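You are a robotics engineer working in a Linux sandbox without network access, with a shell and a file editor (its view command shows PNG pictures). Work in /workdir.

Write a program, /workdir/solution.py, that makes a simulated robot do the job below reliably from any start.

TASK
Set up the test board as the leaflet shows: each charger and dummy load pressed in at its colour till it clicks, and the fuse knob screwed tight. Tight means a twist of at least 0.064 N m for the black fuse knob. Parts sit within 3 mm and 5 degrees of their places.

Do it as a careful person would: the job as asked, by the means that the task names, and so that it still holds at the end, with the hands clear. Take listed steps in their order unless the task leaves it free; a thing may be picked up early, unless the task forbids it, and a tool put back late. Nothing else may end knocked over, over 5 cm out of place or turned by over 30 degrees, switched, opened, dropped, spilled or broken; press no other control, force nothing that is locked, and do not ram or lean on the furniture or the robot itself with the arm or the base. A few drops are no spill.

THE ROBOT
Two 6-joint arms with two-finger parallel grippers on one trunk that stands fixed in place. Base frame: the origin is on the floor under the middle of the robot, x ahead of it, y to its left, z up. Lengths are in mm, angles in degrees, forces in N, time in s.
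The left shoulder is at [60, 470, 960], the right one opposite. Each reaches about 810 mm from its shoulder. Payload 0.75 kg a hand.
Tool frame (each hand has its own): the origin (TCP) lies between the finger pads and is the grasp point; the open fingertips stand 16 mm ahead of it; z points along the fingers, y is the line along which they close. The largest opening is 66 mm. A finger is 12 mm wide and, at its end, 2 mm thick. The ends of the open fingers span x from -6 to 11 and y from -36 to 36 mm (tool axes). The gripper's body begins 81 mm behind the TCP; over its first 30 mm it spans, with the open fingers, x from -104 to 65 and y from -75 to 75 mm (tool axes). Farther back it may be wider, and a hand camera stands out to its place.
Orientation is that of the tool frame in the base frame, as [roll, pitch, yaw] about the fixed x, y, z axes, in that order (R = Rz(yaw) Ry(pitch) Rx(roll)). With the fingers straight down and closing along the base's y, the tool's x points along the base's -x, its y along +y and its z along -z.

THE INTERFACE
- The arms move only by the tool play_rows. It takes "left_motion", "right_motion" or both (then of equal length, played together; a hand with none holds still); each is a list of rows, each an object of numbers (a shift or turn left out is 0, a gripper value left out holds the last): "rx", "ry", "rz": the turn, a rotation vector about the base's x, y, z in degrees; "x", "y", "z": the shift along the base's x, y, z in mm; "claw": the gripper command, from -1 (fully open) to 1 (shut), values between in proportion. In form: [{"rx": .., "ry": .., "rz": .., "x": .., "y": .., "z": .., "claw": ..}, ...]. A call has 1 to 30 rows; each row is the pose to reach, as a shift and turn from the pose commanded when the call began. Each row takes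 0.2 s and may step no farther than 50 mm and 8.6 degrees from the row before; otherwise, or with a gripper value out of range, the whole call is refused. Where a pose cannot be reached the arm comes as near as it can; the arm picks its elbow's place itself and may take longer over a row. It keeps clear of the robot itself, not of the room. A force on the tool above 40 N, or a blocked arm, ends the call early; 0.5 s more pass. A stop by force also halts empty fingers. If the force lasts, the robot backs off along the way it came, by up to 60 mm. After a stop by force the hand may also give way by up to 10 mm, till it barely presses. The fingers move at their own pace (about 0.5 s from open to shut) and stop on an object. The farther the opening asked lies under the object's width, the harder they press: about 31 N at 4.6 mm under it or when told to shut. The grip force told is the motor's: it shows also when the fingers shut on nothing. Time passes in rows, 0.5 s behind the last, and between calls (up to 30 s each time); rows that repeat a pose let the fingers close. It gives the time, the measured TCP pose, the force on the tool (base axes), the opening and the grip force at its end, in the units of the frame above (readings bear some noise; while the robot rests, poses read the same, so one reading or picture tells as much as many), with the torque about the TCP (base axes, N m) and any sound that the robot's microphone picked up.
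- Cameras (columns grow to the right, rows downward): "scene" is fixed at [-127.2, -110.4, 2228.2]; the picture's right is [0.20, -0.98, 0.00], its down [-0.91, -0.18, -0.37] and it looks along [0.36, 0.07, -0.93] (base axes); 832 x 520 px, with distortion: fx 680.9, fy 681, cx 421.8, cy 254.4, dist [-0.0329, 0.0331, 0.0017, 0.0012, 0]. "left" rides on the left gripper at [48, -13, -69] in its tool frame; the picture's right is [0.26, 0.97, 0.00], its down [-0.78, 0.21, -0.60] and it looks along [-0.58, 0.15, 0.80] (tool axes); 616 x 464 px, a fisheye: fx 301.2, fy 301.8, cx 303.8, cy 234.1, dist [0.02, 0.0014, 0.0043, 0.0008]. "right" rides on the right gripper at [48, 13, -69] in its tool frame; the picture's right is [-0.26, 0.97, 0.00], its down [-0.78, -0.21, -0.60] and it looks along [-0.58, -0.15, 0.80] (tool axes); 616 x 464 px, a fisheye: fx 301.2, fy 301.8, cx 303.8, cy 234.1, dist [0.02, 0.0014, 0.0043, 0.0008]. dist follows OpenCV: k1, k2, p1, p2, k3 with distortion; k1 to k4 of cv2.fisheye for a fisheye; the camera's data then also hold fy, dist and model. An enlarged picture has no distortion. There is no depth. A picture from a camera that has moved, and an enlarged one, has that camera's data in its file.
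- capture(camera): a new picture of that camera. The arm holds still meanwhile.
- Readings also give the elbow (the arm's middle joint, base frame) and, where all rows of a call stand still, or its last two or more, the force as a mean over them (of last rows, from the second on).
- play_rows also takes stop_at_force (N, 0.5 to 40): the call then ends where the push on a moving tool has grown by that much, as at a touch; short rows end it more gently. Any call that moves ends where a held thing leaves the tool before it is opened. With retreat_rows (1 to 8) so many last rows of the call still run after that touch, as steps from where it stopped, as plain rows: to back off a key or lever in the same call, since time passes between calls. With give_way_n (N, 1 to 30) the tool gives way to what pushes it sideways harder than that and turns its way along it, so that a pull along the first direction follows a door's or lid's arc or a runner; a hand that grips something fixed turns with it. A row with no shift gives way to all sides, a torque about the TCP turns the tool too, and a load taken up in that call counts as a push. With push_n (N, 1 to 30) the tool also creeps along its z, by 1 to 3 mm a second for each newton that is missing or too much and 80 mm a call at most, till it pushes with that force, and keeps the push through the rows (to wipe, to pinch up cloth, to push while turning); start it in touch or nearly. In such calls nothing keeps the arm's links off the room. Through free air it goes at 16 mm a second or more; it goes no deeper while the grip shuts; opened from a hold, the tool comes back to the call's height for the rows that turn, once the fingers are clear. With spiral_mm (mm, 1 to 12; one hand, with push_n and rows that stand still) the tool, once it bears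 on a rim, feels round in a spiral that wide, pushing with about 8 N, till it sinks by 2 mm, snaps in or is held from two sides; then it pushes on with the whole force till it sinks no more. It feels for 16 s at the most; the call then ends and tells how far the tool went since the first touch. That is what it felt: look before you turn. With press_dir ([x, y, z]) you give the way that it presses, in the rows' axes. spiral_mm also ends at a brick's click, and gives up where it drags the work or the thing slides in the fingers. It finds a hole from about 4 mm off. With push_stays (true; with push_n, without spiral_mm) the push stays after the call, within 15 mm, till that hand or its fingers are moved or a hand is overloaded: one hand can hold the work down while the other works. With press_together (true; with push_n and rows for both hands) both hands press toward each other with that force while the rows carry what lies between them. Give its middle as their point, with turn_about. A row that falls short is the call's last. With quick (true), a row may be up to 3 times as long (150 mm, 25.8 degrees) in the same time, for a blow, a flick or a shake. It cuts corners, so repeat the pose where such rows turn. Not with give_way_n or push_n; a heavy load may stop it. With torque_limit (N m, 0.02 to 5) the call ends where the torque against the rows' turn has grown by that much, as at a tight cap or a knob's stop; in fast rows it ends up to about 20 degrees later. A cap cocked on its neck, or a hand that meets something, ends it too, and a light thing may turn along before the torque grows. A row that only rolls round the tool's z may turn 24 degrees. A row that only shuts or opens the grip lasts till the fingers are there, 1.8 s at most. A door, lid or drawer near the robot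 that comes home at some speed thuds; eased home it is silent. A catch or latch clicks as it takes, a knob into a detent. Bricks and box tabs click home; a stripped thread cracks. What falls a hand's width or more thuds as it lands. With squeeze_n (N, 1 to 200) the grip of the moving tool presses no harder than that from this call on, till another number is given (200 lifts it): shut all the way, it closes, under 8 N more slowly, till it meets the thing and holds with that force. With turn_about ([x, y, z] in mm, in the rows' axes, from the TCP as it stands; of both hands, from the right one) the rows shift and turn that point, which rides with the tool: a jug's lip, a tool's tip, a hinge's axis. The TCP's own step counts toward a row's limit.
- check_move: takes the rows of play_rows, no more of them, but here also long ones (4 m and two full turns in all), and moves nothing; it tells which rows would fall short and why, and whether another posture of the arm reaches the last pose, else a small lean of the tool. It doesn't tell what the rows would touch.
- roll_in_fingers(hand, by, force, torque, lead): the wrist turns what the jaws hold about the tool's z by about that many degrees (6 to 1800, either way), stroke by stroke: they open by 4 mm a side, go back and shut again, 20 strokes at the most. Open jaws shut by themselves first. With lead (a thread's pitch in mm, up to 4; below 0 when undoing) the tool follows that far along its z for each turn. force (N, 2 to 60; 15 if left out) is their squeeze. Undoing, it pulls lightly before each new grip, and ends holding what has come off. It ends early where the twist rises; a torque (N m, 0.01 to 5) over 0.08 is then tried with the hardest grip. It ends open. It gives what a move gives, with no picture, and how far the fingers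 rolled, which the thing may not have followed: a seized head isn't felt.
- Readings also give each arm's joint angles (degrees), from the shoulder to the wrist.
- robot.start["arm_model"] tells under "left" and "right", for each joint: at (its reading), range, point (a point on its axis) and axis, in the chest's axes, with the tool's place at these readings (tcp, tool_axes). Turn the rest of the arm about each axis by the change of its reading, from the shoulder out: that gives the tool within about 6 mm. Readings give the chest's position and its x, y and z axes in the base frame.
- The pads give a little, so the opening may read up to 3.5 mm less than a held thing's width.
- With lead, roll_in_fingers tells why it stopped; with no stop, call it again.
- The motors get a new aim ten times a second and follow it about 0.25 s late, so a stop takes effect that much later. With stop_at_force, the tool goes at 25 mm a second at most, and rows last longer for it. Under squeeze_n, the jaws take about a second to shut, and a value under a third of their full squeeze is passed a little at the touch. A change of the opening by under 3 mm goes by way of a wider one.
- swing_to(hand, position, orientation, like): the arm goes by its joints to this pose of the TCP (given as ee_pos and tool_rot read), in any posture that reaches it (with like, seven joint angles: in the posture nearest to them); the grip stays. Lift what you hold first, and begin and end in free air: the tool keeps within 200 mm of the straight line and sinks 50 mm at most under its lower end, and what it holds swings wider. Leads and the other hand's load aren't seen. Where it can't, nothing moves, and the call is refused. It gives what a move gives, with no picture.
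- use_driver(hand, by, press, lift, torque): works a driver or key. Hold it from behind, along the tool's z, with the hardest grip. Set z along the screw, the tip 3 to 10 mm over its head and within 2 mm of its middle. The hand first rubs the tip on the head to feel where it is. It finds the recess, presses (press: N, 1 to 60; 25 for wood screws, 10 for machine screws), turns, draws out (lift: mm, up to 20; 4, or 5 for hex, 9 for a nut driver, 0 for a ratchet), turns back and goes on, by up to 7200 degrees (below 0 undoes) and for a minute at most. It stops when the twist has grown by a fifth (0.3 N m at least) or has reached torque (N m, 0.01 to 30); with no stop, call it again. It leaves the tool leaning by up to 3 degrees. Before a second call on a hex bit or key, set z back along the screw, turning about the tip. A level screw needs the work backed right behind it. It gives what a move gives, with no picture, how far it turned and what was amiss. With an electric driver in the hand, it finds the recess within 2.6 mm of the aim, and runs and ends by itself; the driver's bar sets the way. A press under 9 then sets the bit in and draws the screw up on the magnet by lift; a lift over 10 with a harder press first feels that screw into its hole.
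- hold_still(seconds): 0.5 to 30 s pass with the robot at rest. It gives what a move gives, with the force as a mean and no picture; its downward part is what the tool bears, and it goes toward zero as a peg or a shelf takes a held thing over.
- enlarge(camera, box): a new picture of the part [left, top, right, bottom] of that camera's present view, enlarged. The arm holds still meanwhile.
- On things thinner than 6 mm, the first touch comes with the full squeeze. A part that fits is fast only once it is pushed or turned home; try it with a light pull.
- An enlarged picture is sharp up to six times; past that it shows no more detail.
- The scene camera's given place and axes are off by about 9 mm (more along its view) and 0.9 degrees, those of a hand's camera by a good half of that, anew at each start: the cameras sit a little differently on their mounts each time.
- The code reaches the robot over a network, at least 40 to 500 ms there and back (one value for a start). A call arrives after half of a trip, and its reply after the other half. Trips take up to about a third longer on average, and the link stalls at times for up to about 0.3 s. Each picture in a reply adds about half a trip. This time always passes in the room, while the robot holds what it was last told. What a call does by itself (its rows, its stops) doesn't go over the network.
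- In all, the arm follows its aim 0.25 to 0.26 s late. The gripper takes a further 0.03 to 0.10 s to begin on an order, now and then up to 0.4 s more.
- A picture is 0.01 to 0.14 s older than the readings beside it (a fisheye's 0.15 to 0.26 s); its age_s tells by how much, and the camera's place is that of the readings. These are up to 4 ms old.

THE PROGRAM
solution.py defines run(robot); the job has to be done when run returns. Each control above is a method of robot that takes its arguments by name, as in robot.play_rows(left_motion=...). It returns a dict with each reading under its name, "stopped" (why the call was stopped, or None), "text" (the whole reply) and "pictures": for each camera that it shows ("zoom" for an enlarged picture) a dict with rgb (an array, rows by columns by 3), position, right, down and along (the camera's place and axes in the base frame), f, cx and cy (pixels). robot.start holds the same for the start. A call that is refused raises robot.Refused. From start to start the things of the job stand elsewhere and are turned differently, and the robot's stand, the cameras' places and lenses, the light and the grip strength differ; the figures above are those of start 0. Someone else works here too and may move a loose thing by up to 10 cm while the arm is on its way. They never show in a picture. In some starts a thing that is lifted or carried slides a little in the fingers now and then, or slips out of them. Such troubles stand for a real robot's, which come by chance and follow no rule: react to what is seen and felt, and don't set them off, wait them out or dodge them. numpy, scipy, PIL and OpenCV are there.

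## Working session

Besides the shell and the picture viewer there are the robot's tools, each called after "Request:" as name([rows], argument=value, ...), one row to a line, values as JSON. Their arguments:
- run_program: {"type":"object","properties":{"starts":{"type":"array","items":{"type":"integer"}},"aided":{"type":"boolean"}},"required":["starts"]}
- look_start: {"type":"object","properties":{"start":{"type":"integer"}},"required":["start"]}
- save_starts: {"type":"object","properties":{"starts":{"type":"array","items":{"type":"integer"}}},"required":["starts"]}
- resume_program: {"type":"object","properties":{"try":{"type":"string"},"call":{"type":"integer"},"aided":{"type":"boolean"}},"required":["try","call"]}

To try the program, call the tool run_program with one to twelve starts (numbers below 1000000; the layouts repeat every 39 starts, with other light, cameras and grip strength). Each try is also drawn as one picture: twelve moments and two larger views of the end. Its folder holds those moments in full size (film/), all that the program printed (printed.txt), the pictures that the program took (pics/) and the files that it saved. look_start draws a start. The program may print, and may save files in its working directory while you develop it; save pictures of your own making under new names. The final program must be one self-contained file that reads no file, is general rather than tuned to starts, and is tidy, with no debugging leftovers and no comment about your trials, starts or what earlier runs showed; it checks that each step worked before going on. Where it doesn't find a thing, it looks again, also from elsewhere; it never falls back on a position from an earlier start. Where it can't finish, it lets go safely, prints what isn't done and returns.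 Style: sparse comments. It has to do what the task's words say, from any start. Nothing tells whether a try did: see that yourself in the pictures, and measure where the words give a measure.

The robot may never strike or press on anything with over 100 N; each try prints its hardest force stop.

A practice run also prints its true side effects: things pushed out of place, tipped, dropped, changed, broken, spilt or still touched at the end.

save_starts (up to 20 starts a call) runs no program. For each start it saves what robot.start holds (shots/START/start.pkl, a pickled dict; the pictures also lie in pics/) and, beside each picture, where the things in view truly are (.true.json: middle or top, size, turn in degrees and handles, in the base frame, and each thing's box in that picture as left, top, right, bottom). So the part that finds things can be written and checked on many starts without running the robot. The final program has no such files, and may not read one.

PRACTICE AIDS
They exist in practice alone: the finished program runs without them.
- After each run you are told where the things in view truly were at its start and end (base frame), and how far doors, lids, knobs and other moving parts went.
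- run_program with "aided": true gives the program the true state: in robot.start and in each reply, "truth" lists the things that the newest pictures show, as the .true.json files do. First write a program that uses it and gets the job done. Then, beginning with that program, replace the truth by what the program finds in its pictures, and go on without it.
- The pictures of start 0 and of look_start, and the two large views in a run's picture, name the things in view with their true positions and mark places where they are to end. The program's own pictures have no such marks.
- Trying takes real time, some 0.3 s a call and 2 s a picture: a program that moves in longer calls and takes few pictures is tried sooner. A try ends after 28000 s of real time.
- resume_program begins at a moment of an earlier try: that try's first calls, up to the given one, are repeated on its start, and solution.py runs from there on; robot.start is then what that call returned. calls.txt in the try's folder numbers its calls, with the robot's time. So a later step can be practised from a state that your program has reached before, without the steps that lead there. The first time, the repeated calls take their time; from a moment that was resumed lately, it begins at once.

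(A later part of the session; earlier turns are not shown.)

View /workdir/v/a.png

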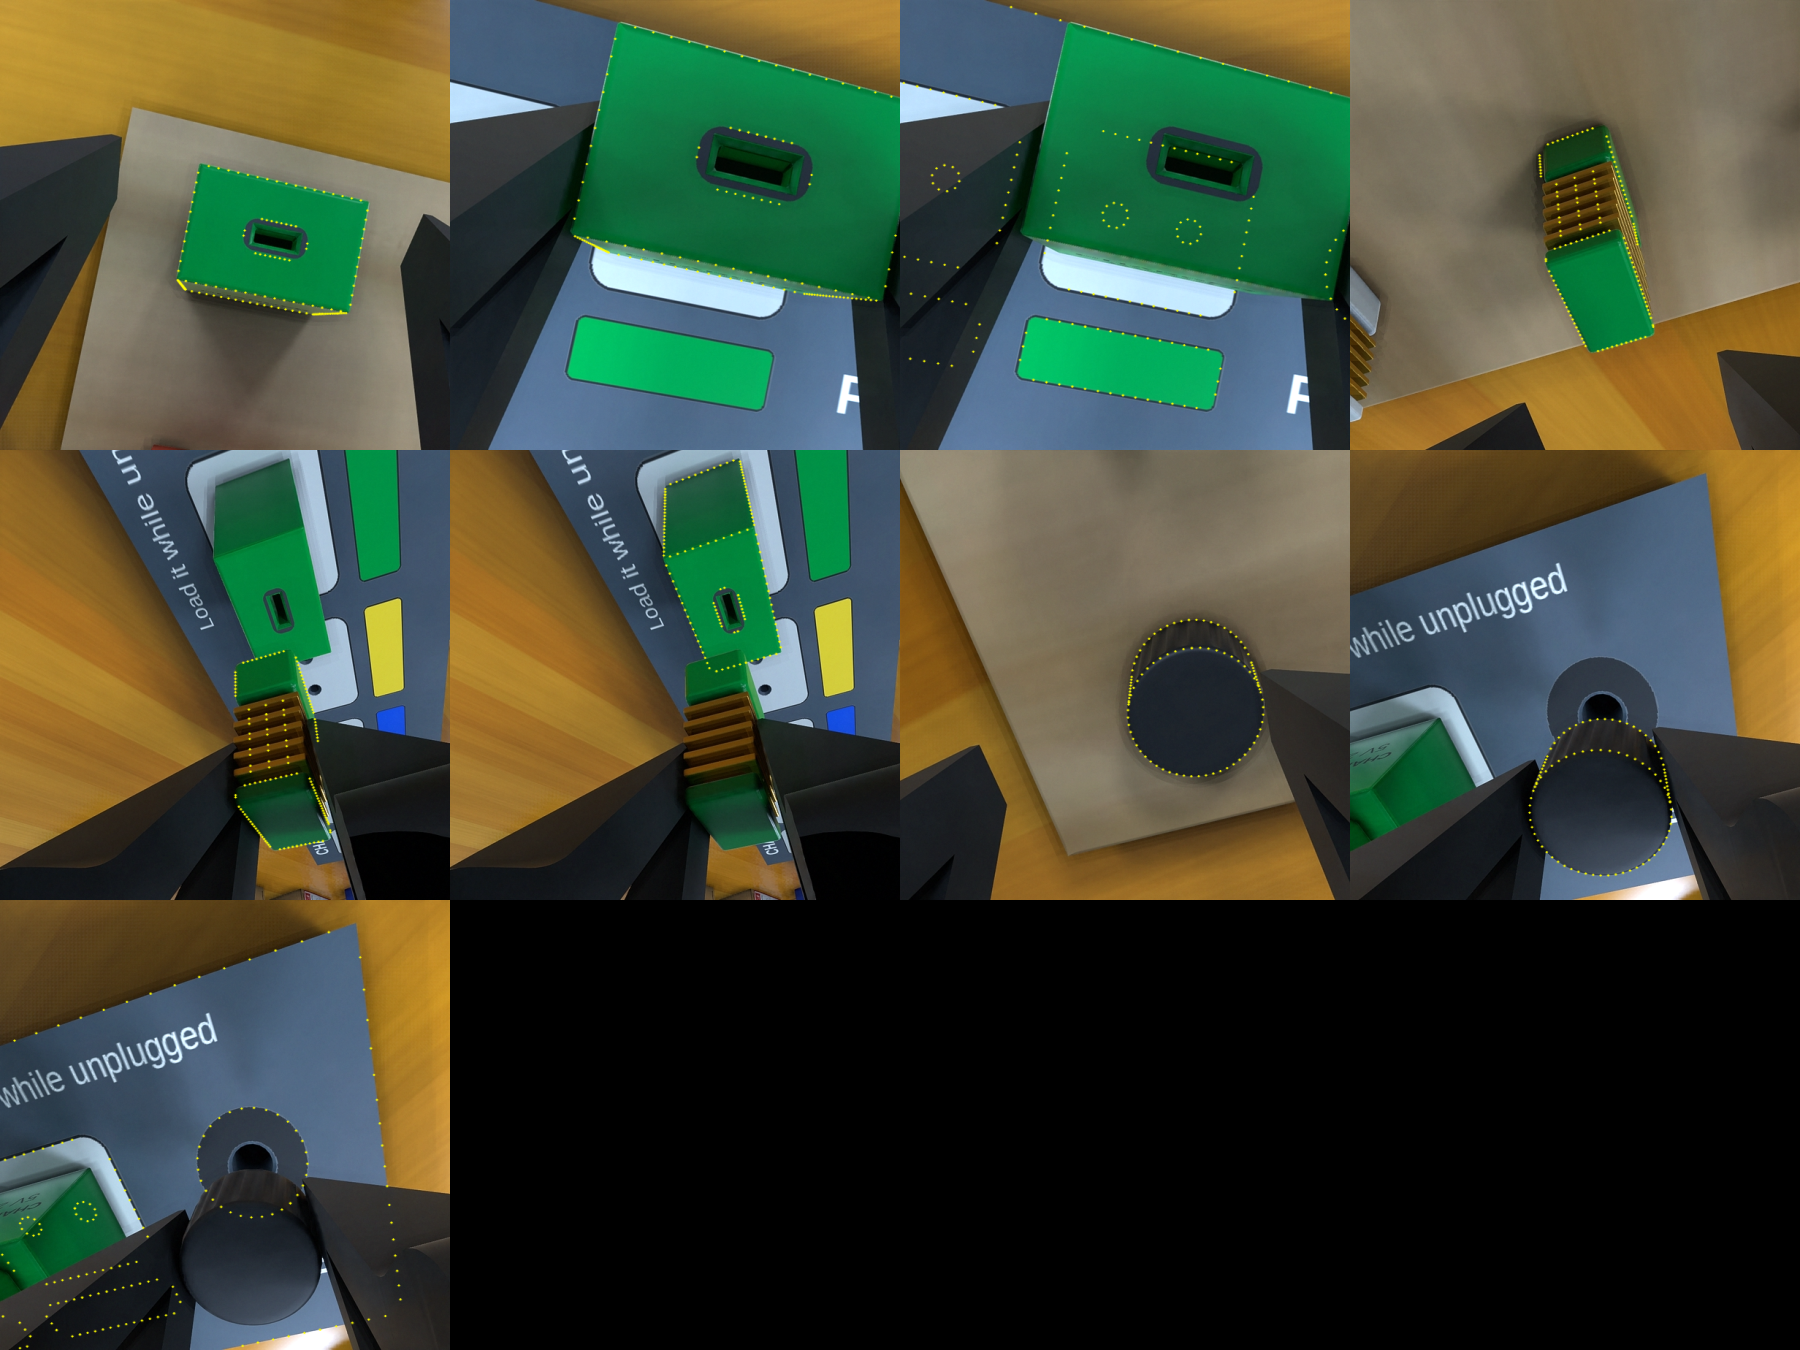

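```bash
cd /workdir; ls dev dev/src; wc -l dev/src/*.py dev/*.py
```

```text
dev:
base0.py
build.sh
cal2.pkl
e1.py
e2.py
e3.py
e4.py
e5.py
e6.py
e7.py
e8.py
kin0.py
lay.py
lib.py
out.sh
reach.py
show.py
src
t1.py
t10.py
t11.py
t12.py
t13.py
t14.py
t15.py
t16.py
t17.py
t18.py
t19.py
t2.py
t20.py
t21.py
t22.py
t23.py
t3.py
t4.py
t4b.py
t5.py
t6.py
t7.py
t8.py
t9.py
viz.py
x_common.py

dev/src:
a_geom.py
b_view.py
c_arm.py
d_board.py
e_parts.py
   90 dev/src/a_geom.py
  194 dev/src/b_view.py
  247 dev/src/c_arm.py
  126 dev/src/d_board.py
  161 dev/src/e_parts.py
   35 dev/base0.py
   26 dev/e1.py
   23 dev/e2.py
   28 dev/e3.py
   16 dev/e4.py
   10 dev/e5.py
   24 dev/e6.py
   18 dev/e7.py
   12 dev/e8.py
   18 dev/kin0.py
    6 dev/lay.py
    4 dev/lib.py
   19 dev/reach.py
   10 dev/show.py
   17 dev/t1.py
   25 dev/t10.py
    5 dev/t11.py
    6 dev/t12.py
    4 dev/t13.py
   12 dev/t14.py
    2 dev/t15.py
   13 dev/t16.py
   14 dev/t17.py
   12 dev/t18.py
   13 dev/t19.py
   12 dev/t2.py
   14 dev/t20.py
    4 dev/t21.py
   13 dev/t22.py
    9 dev/t23.py
   27 dev/t3.py
   33 dev/t4.py
   33 dev/t4b.py
   13 dev/t5.py
   24 dev/t6.py
   39 dev/t7.py
   22 dev/t8.py
    3 dev/t9.py
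   12 dev/viz.py
   80 dev/x_common.py
 1528 total
```

```bash
cd /workdir/dev; cat src/a_geom.py src/b_view.py
```

```text
"""Sets up the charger test board: chargers first, then dummy loads, then the fuse knob."""
import copy
import itertools

import cv2
import numpy as np
from scipy import ndimage
from scipy.optimize import least_squares
from scipy.spatial.transform import Rotation

X, Y, Z = np.eye(3)
TABLE = 750.0
COLOURS = ("red", "white", "blue", "yellow", "green")
SIDES = {"left": 1, "right": -1}


class Trouble(Exception):
    """A step did not work and may be tried again."""


# ---------------------------------------------------------------- geometry

def rot(vector):
    return Rotation.from_rotvec(np.radians(vector)).as_matrix()


def rotvec(R):
    return np.degrees(Rotation.from_matrix(R).as_rotvec())


def pose(p=(0, 0, 0), R=np.eye(3)):
    T = np.eye(4)
    T[:3, :3], T[:3, 3] = R, p
    return T


def flat_pose(x, y, z, yaw):
    return pose((x, y, z), rot(Z * yaw))


def inv(T):
    return pose(-T[:3, :3].T @ T[:3, 3], T[:3, :3].T)


def apply(T, points):
    return np.asarray(points, float) @ T[:3, :3].T + T[:3, 3]


def shifted(T, shift):
    return pose(T[:3, 3] + shift, T[:3, :3])


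def turned(T, vector, about):
    R = rot(vector)
    return pose(about + R @ (T[:3, 3] - about), R @ T[:3, :3])


def norm(v):
    return np.linalg.norm(v, axis=-1)


def unit(v):
    return v / np.maximum(norm(v), 1e-9)[..., None]


def heading(v):
    return np.degrees(np.arctan2(v[..., 1], v[..., 0]))


def wrap(angle):
    return (angle + 180) % 360 - 180


def angle_between(a, b):
    return np.degrees(np.arccos(np.clip(unit(a) @ unit(b), -1, 1)))


def turn_onto(a, b):
    """The smallest rotation vector that takes direction a to b."""
    return unit(np.cross(a, b)) * angle_between(a, b)


def gap(A, B):
    """Distance and angle between two poses."""
    return norm(A[:3, 3] - B[:3, 3]), norm(rotvec(A[:3, :3] @ B[:3, :3].T))


def corners(low, high):
    return np.array(list(itertools.product(*zip(low, high))), float)


# ---------------------------------------------------------------- pictures and edge fitting

class View:
    """A picture with its camera; T takes camera coordinates to the base frame."""

    def __init__(self, picture, T=None, white=None):
        self.rgb = np.ascontiguousarray(picture["rgb"])
        self.size = np.array(self.rgb.shape[1::-1])
        self.f = np.array([picture["f"], picture.get("fy", picture["f"])], float)
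        self.centre = np.array([picture["cx"], picture["cy"]], float)
        self.dist = picture.get("dist")
        self.fisheye = picture.get("model") == "fisheye"
        axes = np.array([picture["right"], picture["down"], picture["along"]]).T
        self.T = pose(picture["position"], Rotation.from_matrix(axes).as_matrix()) if T is None else T
        self.white, self.blurred, self.masks = white, {}, None
        self.hidden = np.zeros(self.rgb.shape[:2], np.uint8)

    @property
    def eye(self):
        return self.T[:3, 3]

    def project(self, points):
        c = (np.asarray(points, float) - self.eye) @ self.T[:3, :3]
        xy = c[..., :2] / np.maximum(c[..., 2:], 1.0)
        if self.dist is not None:
            k, r = self.dist, np.maximum(norm(xy), 1e-9)[..., None]
            if self.fisheye:
                t = np.arctan(r)
                xy = xy / r * t * (1 + k[0] * t ** 2 + k[1] * t ** 4 + k[2] * t ** 6 + k[3] * t ** 8)
            else:
                r = np.minimum(r, 1.2)
                xy = xy * (1 + k[0] * r ** 2 + k[1] * r ** 4 + 2 * (xy @ k[[3, 2]])[..., None]) + r ** 2 * k[[3, 2]]
        return xy * self.f + self.centre

    def ray(self, pixel):
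        """The direction of a pixel of an enlarged picture."""
        return unit(self.T[:3, :3] @ np.append((np.asarray(pixel) - self.centre) / self.f, 1))

    def on_level(self, pixel, z):
        ray = self.ray(pixel)
        return self.eye + ray * (z - self.eye[2]) / ray[2]

    def scale(self, point):
        """Pixels per millimetre at a point."""
        return self.f[0] / max((point - self.eye) @ self.T[:3, 2], 10)

    def inside(self, pixels, margin=2):
        return np.all((pixels >= margin) & (pixels <= self.size - 1 - margin), axis=-1)

    def image(self, sigma):
        if sigma not in self.blurred:
            self.blurred[sigma] = cv2.GaussianBlur(self.rgb.astype(np.float32), (0, 0), sigma)
        return self.blurred[sigma]

    def material(self, name):
        if self.masks is None:
            self.masks = colour_maps(self.image(1.0), self.white)
        return self.masks[name]

    def stencil(self, name):
        """The same view, showing nothing but one material."""
        other = copy.copy(self)
        other.rgb, other.blurred = np.dstack([cv2.medianBlur(self.material(name) * np.uint8(100), 3)] * 3), {}
        return other

    def unhidden(self):
        other = copy.copy(self)
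        other.hidden = np.zeros_like(self.hidden)
        return other

    def outline(self, points):
        return cv2.convexHull(np.clip(self.project(points), -3e4, 3e4).astype(np.float32))[:, 0]

    def mask(self, points):
        """The pixels covered by the convex hull of the points."""
        out = np.zeros_like(self.hidden)
        cv2.fillConvexPoly(out, np.round(self.outline(points) * 8).astype(np.int32), 1, shift=3)
        return out

    def hide(self, points, grow=3):
        if np.min((points - self.eye) @ self.T[:3, 2]) > 2:
            self.hidden |= cv2.dilate(self.mask(points), np.ones((2 * grow + 1,) * 2, np.uint8))

    def free(self, pixels):
        index = np.clip(np.round(pixels).astype(int), 0, self.size - 1)
        return self.inside(pixels) & (self.hidden[index[..., 1], index[..., 0]] == 0)


def sample(image, pixels):
    pixels = np.asarray(pixels, np.float32)
    return cv2.remap(image, pixels[..., 0], pixels[..., 1], cv2.INTER_LINEAR, borderMode=cv2.BORDER_REPLICATE)


# An edge is an array of rows: point, tangent, sense, group. Seen from outside, the sense is
# +1 where the left of the tangent is brighter, -1 where it is darker, and 0 where either may be.

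def edge(points, tangents, sense=0, group=0):
    points = np.asarray(points, float)
    rest = np.broadcast_to([sense, group], (len(points), 2))
    return np.hstack([points, unit(np.broadcast_to(tangents, points.shape).astype(float)), rest])


def line(a, b, step, sense=0, group=0):
    a, b = np.array(a, float), np.array(b, float)
    n = max(2, int(norm(b - a) / step))
    return edge(a + (np.arange(n)[:, None] + 0.5) / n * (b - a), b - a, sense, group)


def circle(centre, radius, n, sense=0, group=0):
    t = np.arange(n) * 2 * np.pi / n
    out = np.stack([np.cos(t), np.sin(t), 0 * t], 1)
    return edge(np.array(centre) + radius * out, np.cross(Z, out), sense, group)


def rectangle(centre, half, corner, step, sense=0, group=0):
    ends = np.array(centre) + np.array([(-1, -1, 0), (1, -1, 0), (1, 1, 0), (-1, 1, 0)]) * (*half, 0)
    return np.vstack([line(a + unit(b - a) * corner, b - unit(b - a) * corner, step, sense, group)
                      for a, b in zip(ends, np.roll(ends, -1, 0))])


def measure(view, edges, T, reach):
    """Looks across each edge point for the nearest strong step in the picture."""
    points = apply(T, edges[:, :3])
    pixels = view.project(points)
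    along = view.project(points + 0.1 * edges[:, 3:6] @ T[:3, :3].T) - pixels
    normals = unit(along)[:, ::-1] * (1, -1)
    seen = view.free(pixels) & (norm(along) > 1e-3) & ((points - view.eye) @ view.T[:3, 2] > 10)
    edges, pixels, normals, along = edges[seen], pixels[seen], normals[seen], unit(along[seen])
    if len(edges) < 3:
        return edges[:0], pixels[:0], normals[:0], np.zeros(0)
    offsets = np.arange(-np.ceil(reach) - 2, np.ceil(reach) + 3)
    across = pixels[:, None] + offsets[:, None] * normals[:, None]
    image = view.image(0.8 if reach < 6 else 1.5)
    profile = sum(sample(image, across + k * along[:, None]) for k in (-1.5, 0, 1.5)) / 3
    step = (profile[:, 2:] - profile[:, :-2]) / 2
    size = norm(step)
    size = np.where(edges[:, 6:7] * step.sum(2) < 0, 0, size) * view.free(across[:, 1:-1])
    offsets = offsets[1:-1]
    peaks = (size[:, 1:-1] >= size[:, :-2]) & (size[:, 1:-1] > size[:, 2:])
    merit = peaks * np.sqrt(size[:, 1:-1]) * np.exp(-0.5 * (offsets[1:-1] / reach) ** 2)
    i, k = np.arange(len(edges)), merit.argmax(1) + 1
    before, top, after = size[i, k - 1], size[i, k], size[i, k + 1]
    offset = offsets[k] + np.clip(0.5 * (before - after) / np.minimum(before - 2 * top + after, -1e-6), -1, 1)
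    strength = np.where(merit.max(1) > 0, top, 0)
    return edges, pixels + offset[:, None] * normals, normals, strength


class Fit:
    """A pose found in pictures, with the share of edge points that agree with it."""

    def __init__(self, T, hits, groups, spread):
        self.T, self.hits, self.groups, self.spread = T, hits, groups, spread
        self.count = int(hits.sum())
        self.share = self.count / max(len(hits), 1)

    def merit(self):
        return self.count * self.share

    def share_of(self, group):
        chosen = self.groups == group
        return self.hits[chosen].mean() if chosen.sum() >= 3 else np.nan


def fit_edges(views, model, T, reaches=(12, 8, 5, 3, 2, 2), sigma=(20, 20, 20, 10, 10, 10), prior=None, axes=np.eye(3)):
    """Moves the model's pose till its edges lie on those of the pictures.

    model(eye) gives the edges seen from a point of the model's frame. sigma tells how far the pose
    may differ from the prior, as shifts along and turns about the given axes."""
    prior = T if prior is None else prior
    basis = np.kron(np.eye(2), axes.T) / np.array(sigma, float)[:, None]
    for reach in reaches:
        found = [measure(v, model(apply(inv(T), v.eye)), T, reach) for v in views]
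        strength = np.concatenate([m[3] for m in found])
        trust = np.clip((strength - 0.8) / 3, 0, 1)
        if len(trust) < 6:
            return Fit(T, np.zeros(1, bool), np.zeros(1), np.full(6, 99.0))
        for width in (1.2, 0.8, 0.6):
            J, miss = [], []
            for view, (edges, targets, normals, _) in zip(views, found):
                points = apply(T, edges[:, :3])
                pixels = view.project(points)
                slope = np.stack([((view.project(points + 0.05 * a) - pixels) * normals).sum(1) for a in np.eye(3)], 1) / 0.05
                J.append(np.hstack([slope, np.radians(np.cross(points - T[:3, 3], slope))]))
                miss.append(((targets - pixels) * normals).sum(1))
            J, miss = np.vstack(J), np.concatenate(miss)
            weight = trust * np.clip(1 - (miss / (width * reach + 0.4)) ** 2, 0, 1) ** 2 / (0.7 + 0.3 * reach) ** 2
            back = np.r_[prior[:3, 3] - T[:3, 3], rotvec(prior[:3, :3] @ T[:3, :3].T)]
            H = J.T @ (J * weight[:, None]) + basis.T @ basis
            step = np.linalg.solve(H, J.T @ (weight * miss) + basis.T @ basis @ back)
            T = pose(T[:3, 3] + step[:3], rot(step[3:]) @ T[:3, :3])
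    hits = (np.abs(miss - J @ step) < 1.3) & (trust > 0.15)
    return Fit(T, hits, np.concatenate([m[0][:, 7] for m in found]), np.sqrt(np.diag(np.linalg.inv(H))))
```

```bash
cd /workdir/dev; cat src/c_arm.py
```

```text
# ---------------------------------------------------------------- arms

UPPER, FORE, HAND = np.array([60.0, 0, 300]), 300.0, 199.7
JOINT_LOW = np.array([-170, -95, 24, -160, 14, -168.0])
JOINT_HIGH = np.array([170, 66, 165, 160, 118, 168.0])
FRICTION = np.array([0.28, 0.6, 0.4, 0.16, 0.16, 0.2])      # lag of a moving joint, degrees
STIFFNESS = np.array([80, 200, 200, 60, 80, 17.0])          # N m per radian
OPEN = 66.0
PAD = np.array([4.0, 0, 11])                                # middle of the pads' touch, in the tool's frame


def shoulder(side):
    return np.array([60.0, 470 * SIDES[side], 959.9])


def spin(axis, angle):
    """Rotation matrices about y (axis 1) or z (axis 2) for any array of angles."""
    angle = np.radians(angle)
    i, j = (2, 0) if axis == 1 else (0, 1)
    R = np.zeros(np.shape(angle) + (3, 3))
    R[..., axis, axis] = 1
    R[..., i, i] = R[..., j, j] = np.cos(angle)
    R[..., j, i], R[..., i, j] = np.sin(angle), -np.sin(angle)
    return R


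def chain(side, q):
    """Elbow, wrist and tool pose for joint angles (last axis)."""
    q = np.moveaxis(np.asarray(q, float), -1, 0)
    waist = spin(2, q[0])
    elbow = shoulder(side) + waist @ spin(1, q[1]) @ UPPER
    fore = waist @ spin(1, q[1] + q[2])
    wrist = elbow + FORE * fore[..., 2]
    T = np.zeros(q.shape[1:] + (4, 4))
    T[..., :3, :3] = fore @ spin(2, q[3]) @ spin(1, q[4]) @ spin(2, q[5])
    T[..., :3, 3], T[..., 3, 3] = wrist + HAND * T[..., :3, 2], 1
    return elbow, wrist, T


def forward(side, q):
    return chain(side, q)[2]


def inverse(side, T):
    """Joint angles (elbow up, wrist bent forward) for tool poses; a stretched elbow where out of reach."""
    w = T[..., :3, 3] - HAND * T[..., :3, 2] - shoulder(side)
    a, d, lean = norm(UPPER), norm(w), np.degrees(np.arctan2(UPPER[0], UPPER[2]))
    bend = np.arccos(np.clip((d ** 2 - a ** 2 - FORE ** 2) / (2 * a * FORE), -1, 1))
    upper = np.arctan2(norm(w[..., :2]), w[..., 2]) - np.arctan2(FORE * np.sin(bend), a + FORE * np.cos(bend))
    q = [heading(w), np.degrees(upper) - lean, np.degrees(bend) + lean]
    M = np.swapaxes(spin(2, q[0]) @ spin(1, q[1] + q[2]), -1, -2) @ T[..., :3, :3]
    q += [heading(M[..., :, 2]), np.degrees(np.arccos(np.clip(M[..., 2, 2], -1, 1))),
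          np.degrees(np.arctan2(M[..., 2, 1], -M[..., 2, 0]))]
    return np.stack(q, -1)


def jacobian(side, q, point):
    """Millimetres of a point that rides on the tool, and degrees of turn, per degree of each joint."""
    T = forward(side, q)
    moves = forward(side, q + 1e-3 * np.eye(6)) @ inv(T)
    return np.array([np.r_[apply(M, point) - point, rotvec(M[:3, :3])] for M in moves]).T / 1e-3


def tool_axes(yaw, tilt=0.0, roll=0.0):
    """Fingers down, leaning by tilt toward the heading yaw, then rolled about their own axis."""
    return spin(2, yaw) @ spin(1, 180 - np.asarray(tilt, float)) @ spin(2, roll)


class Arm:
    """One arm, with what has been learned about its joint offsets, camera mount and friction."""

    def __init__(self, robot, side):
        self.robot, self.side = robot, side
        self.offset, self.mount = np.zeros(6), np.eye(4)
        self.sag, self.friction = np.zeros(6), FRICTION.copy()
        self.white, self.sounds = None, []
        self.read(robot.start)
        self.command = self.q.copy()
        self.lens = robot.start["pictures"][side]
        self.camera_place = inv(forward(side, self.q)) @ View(self.lens).T

    def read(self, reply):
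        R = Rotation.from_euler("xyz", reply[self.side + "_tool_rot"], degrees=True).as_matrix()
        self.q = inverse(self.side, pose(reply[self.side + "_ee_pos"], R))
        self.force = np.array(reply[self.side + "_ft_force"])
        self.torque = np.array(reply[self.side + "_ft_torque"])
        self.width = reply[self.side + "_gripper_width"]
        self.reply = reply
        self.sounds += " ".join(row for row in reply["text"].splitlines() if row.startswith("heard")).split()[1:]

    @property
    def tool(self):
        return forward(self.side, self.q + self.offset)

    @property
    def camera(self):
        return self.camera_place @ self.mount

    def joints(self, T):
        return inverse(self.side, T) - self.offset

    def reaches(self, T, margin=0.0):
        q = self.joints(T)
        return np.all((q > JOINT_LOW + margin) & (q < JOINT_HIGH - margin), axis=-1)

    def play(self, commands, width=None, **options):
        return play({self: commands}, width, **options)

    def anchor(self):
        """Makes the robot's commanded pose a known one; only for free air."""
        T = forward(self.side, self.q)
        angles = Rotation.from_matrix(T[:3, :3]).as_euler("xyz", degrees=True)
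        self.command = self.q.copy()
        self.read(self.robot.swing_to(hand=self.side, position=T[:3, 3].tolist(), orientation=angles.tolist()))

    def lead(self, q, way=0):
        """How far the command must be ahead of joints that move that way; the shoulder's grows with its load."""
        out = norm((chain(self.side, q)[1] - shoulder(self.side))[:2]) / 400 - 1
        return self.sag + way * self.friction + np.array([0, 0.68, 0, 0, 0, 0]) * out * (0.55 * way - 1)

    def follow(self, path, learn=True, width=None, **options):
        """Moves along joint positions, leading each joint by its sag and friction."""
        commands, start, last, way = [], self.q, self.q, np.zeros(6)
        for q in path:
            way = np.where(np.abs(q - last) > 0.02, np.sign(q - last), way)
            commands.append(q + self.lead(q, way))
            last = q
        stopped = self.play(commands + commands[-1:], width, **options)
        if learn and not stopped:
            error = (self.command - self.q - self.lead(self.q, way)) * np.abs(way)
            if np.abs(self.q - start).max() > 4:
                self.sag = self.sag + 0.85 * error
            else:
                self.sag = self.sag + 0.35 * error
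                self.friction = np.clip(self.friction + 0.35 * error * way, 0.5 * FRICTION, 1.7 * FRICTION)
        return stopped

    def straight(self, T, step=20.0, start=None):
        """Joint positions along the straight line to a pose."""
        start = self.tool if start is None else start
        distance, angle = gap(start, T)
        turn = rotvec(T[:3, :3] @ start[:3, :3].T)
        parts = np.linspace(0, 1, int(max(distance / step, angle / (0.3 * step))) + 2)[1:]
        return self.joints(np.array([pose(start[:3, 3] + t * (T[:3, 3] - start[:3, 3]), rot(t * turn) @ start[:3, :3])
                                     for t in parts]))

    def move(self, T, step=20.0, **options):
        path = self.straight(T, step)
        if np.abs(np.diff(np.vstack([self.q, path]), axis=0)).max() > 40 or path[:, 2].min() < 13:
            raise Trouble("the arm cannot follow that line")
        self.go(path, **options)

    def go(self, path, **options):
        if self.follow(path, **options):
            raise Trouble("the arm was stopped: " + self.reply["stopped"])

    def settle(self, T, point=PAD, within=(1.0, 1.5), angle=1.5, tries=8, glide=Z):
        """Corrects in small steps, each with few joints, till the tool's point is where the pose puts it.

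        within gives the tolerances across the direction glide and in height."""
        weights = np.diag(1 / np.r_[within[0], within, [angle] * 3])
        weights[:2, 2] = -glide[:2] / glide[2] / within[0]
        for attempt in range(tries + 1):
            now = self.tool
            miss = weights @ np.r_[apply(T, point) - apply(now, point), rotvec(T[:3, :3] @ now[:3, :3].T)]
            worst = max(norm(miss[:2]), abs(miss[2]), norm(miss[3:]))
            if worst < 1 + 0.06 * attempt or attempt == tries:
                return worst
            J = weights @ jacobian(self.side, self.q + self.offset, apply(now, point))
            options = []
            for used in itertools.product((0, 1), repeat=6):
                step = np.linalg.lstsq(J * used, miss, rcond=None)[0]
                options.append((norm(miss - J @ step) ** 2 + 0.1 ** 2 * ((J * used) ** 2).sum(), step))
            self.go([self.q + min(options[1:], key=lambda option: option[0])[1]])

    def strain(self, force, point, q=None):
        """How far the joints' commands must lead for a point of the tool to push with that force."""
        q = (self.q if q is None else q) + self.offset
        return np.degrees(np.degrees(jacobian(self.side, q, point)[:3]).T @ force / 1000 / STIFFNESS)

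    def grip(self, width, **options):
        self.play([self.command] * 4, width, **options)

    def view(self, T=None):
        """The whole view that the camera would have at a tool pose, without a new picture."""
        return View(self.lens, (self.tool if T is None else T) @ self.camera)

    def look(self, points, least=70):
        """An enlarged picture around the points."""
        whole = self.view()
        picture = self.robot.enlarge(camera=self.side, box=zoom_box(whole, points, least, 215))["pictures"]["zoom"]
        view = View(picture, white=self.white)
        view.q, view.told = self.q, inv(forward(self.side, self.q)) @ view.T
        view.T = self.tool @ view.told @ self.mount
        for finger in finger_hulls(self.width):
            view.hide(apply(self.tool, finger), 6)
        return view


def play(moves, width=None, **options):
    """Plays joint commands for one arm or both as rows; returns why the robot stopped, if it did."""
    arms = list(moves)
    path = [np.array([arm.command for arm in arms])]
    for step in np.stack(list(moves.values()), 1):
        gaps = np.array([gap(forward(arm.side, a), forward(arm.side, b)) for arm, a, b in zip(arms, path[-1], step)])
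        n = int(max((gaps / (42, 7)).max(), np.abs(step - path[-1]).max() / 9)) + 1
        path += list(np.linspace(path[-1], step, n + 1)[1:])
    for k in range(1, len(path), 30):
        chunk, motions = np.swapaxes(path[k:k + 30], 0, 1), {}
        for arm, commands in zip(arms, chunk):
            start, rows = forward(arm.side, arm.command), []
            for T in forward(arm.side, commands):
                values = np.r_[T[:3, 3] - start[:3, 3], rotvec(T[:3, :3] @ start[:3, :3].T)]
                rows.append(dict(zip(("x", "y", "z", "rx", "ry", "rz"), values.round(3).tolist())))
                if width is not None:
                    rows[-1]["claw"] = float(np.clip(1 - 2 * width / OPEN, -1, 1))
            motions[arm.side + "_motion"] = rows
        reply = arms[0].robot.play_rows(**motions, **options)
        for arm, commands in zip(arms, chunk):
            arm.read(reply)
            arm.command = arm.q.copy() if "now the measured" in (reply["stopped"] or "") else commands[-1]
        if reply["stopped"]:
            return reply["stopped"]
    return None


def zoom_box(view, points, least, radius=None):
    """A square box of the picture around the points."""
    pixels = view.project(points)
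    low, high = np.zeros(2), view.size.astype(float)
    if radius:
        low, high = view.centre - radius, view.centre + radius
    pixels = np.clip(pixels, low, high)
    half = min(max(np.ptp(pixels, axis=0).max(), least) / 2, (high - low).min() / 2)
    middle = np.clip((pixels.min(0) + pixels.max(0)) / 2, low + half, high - half)
    return [int(v) for v in np.r_[np.ceil(middle - half), middle + half]]


FINGER = [(16.5, -1, 11, 0, 2.5), (-33, -18, 18, 3, 20), (-48, -25, 30, 5, 23), (-81, -22, 24, 6, 23)]


def finger_hulls(width):
    """Convex pieces of the two fingers in the tool's frame; FINGER gives z, then the extent in x and in y."""
    return [np.array([(x, sign * (width / 2 + y), z) for z, *extent in pair for x in extent[:2] for y in extent[2:]])
            for sign in (-1, 1) for pair in zip(FINGER, FINGER[1:])]
```

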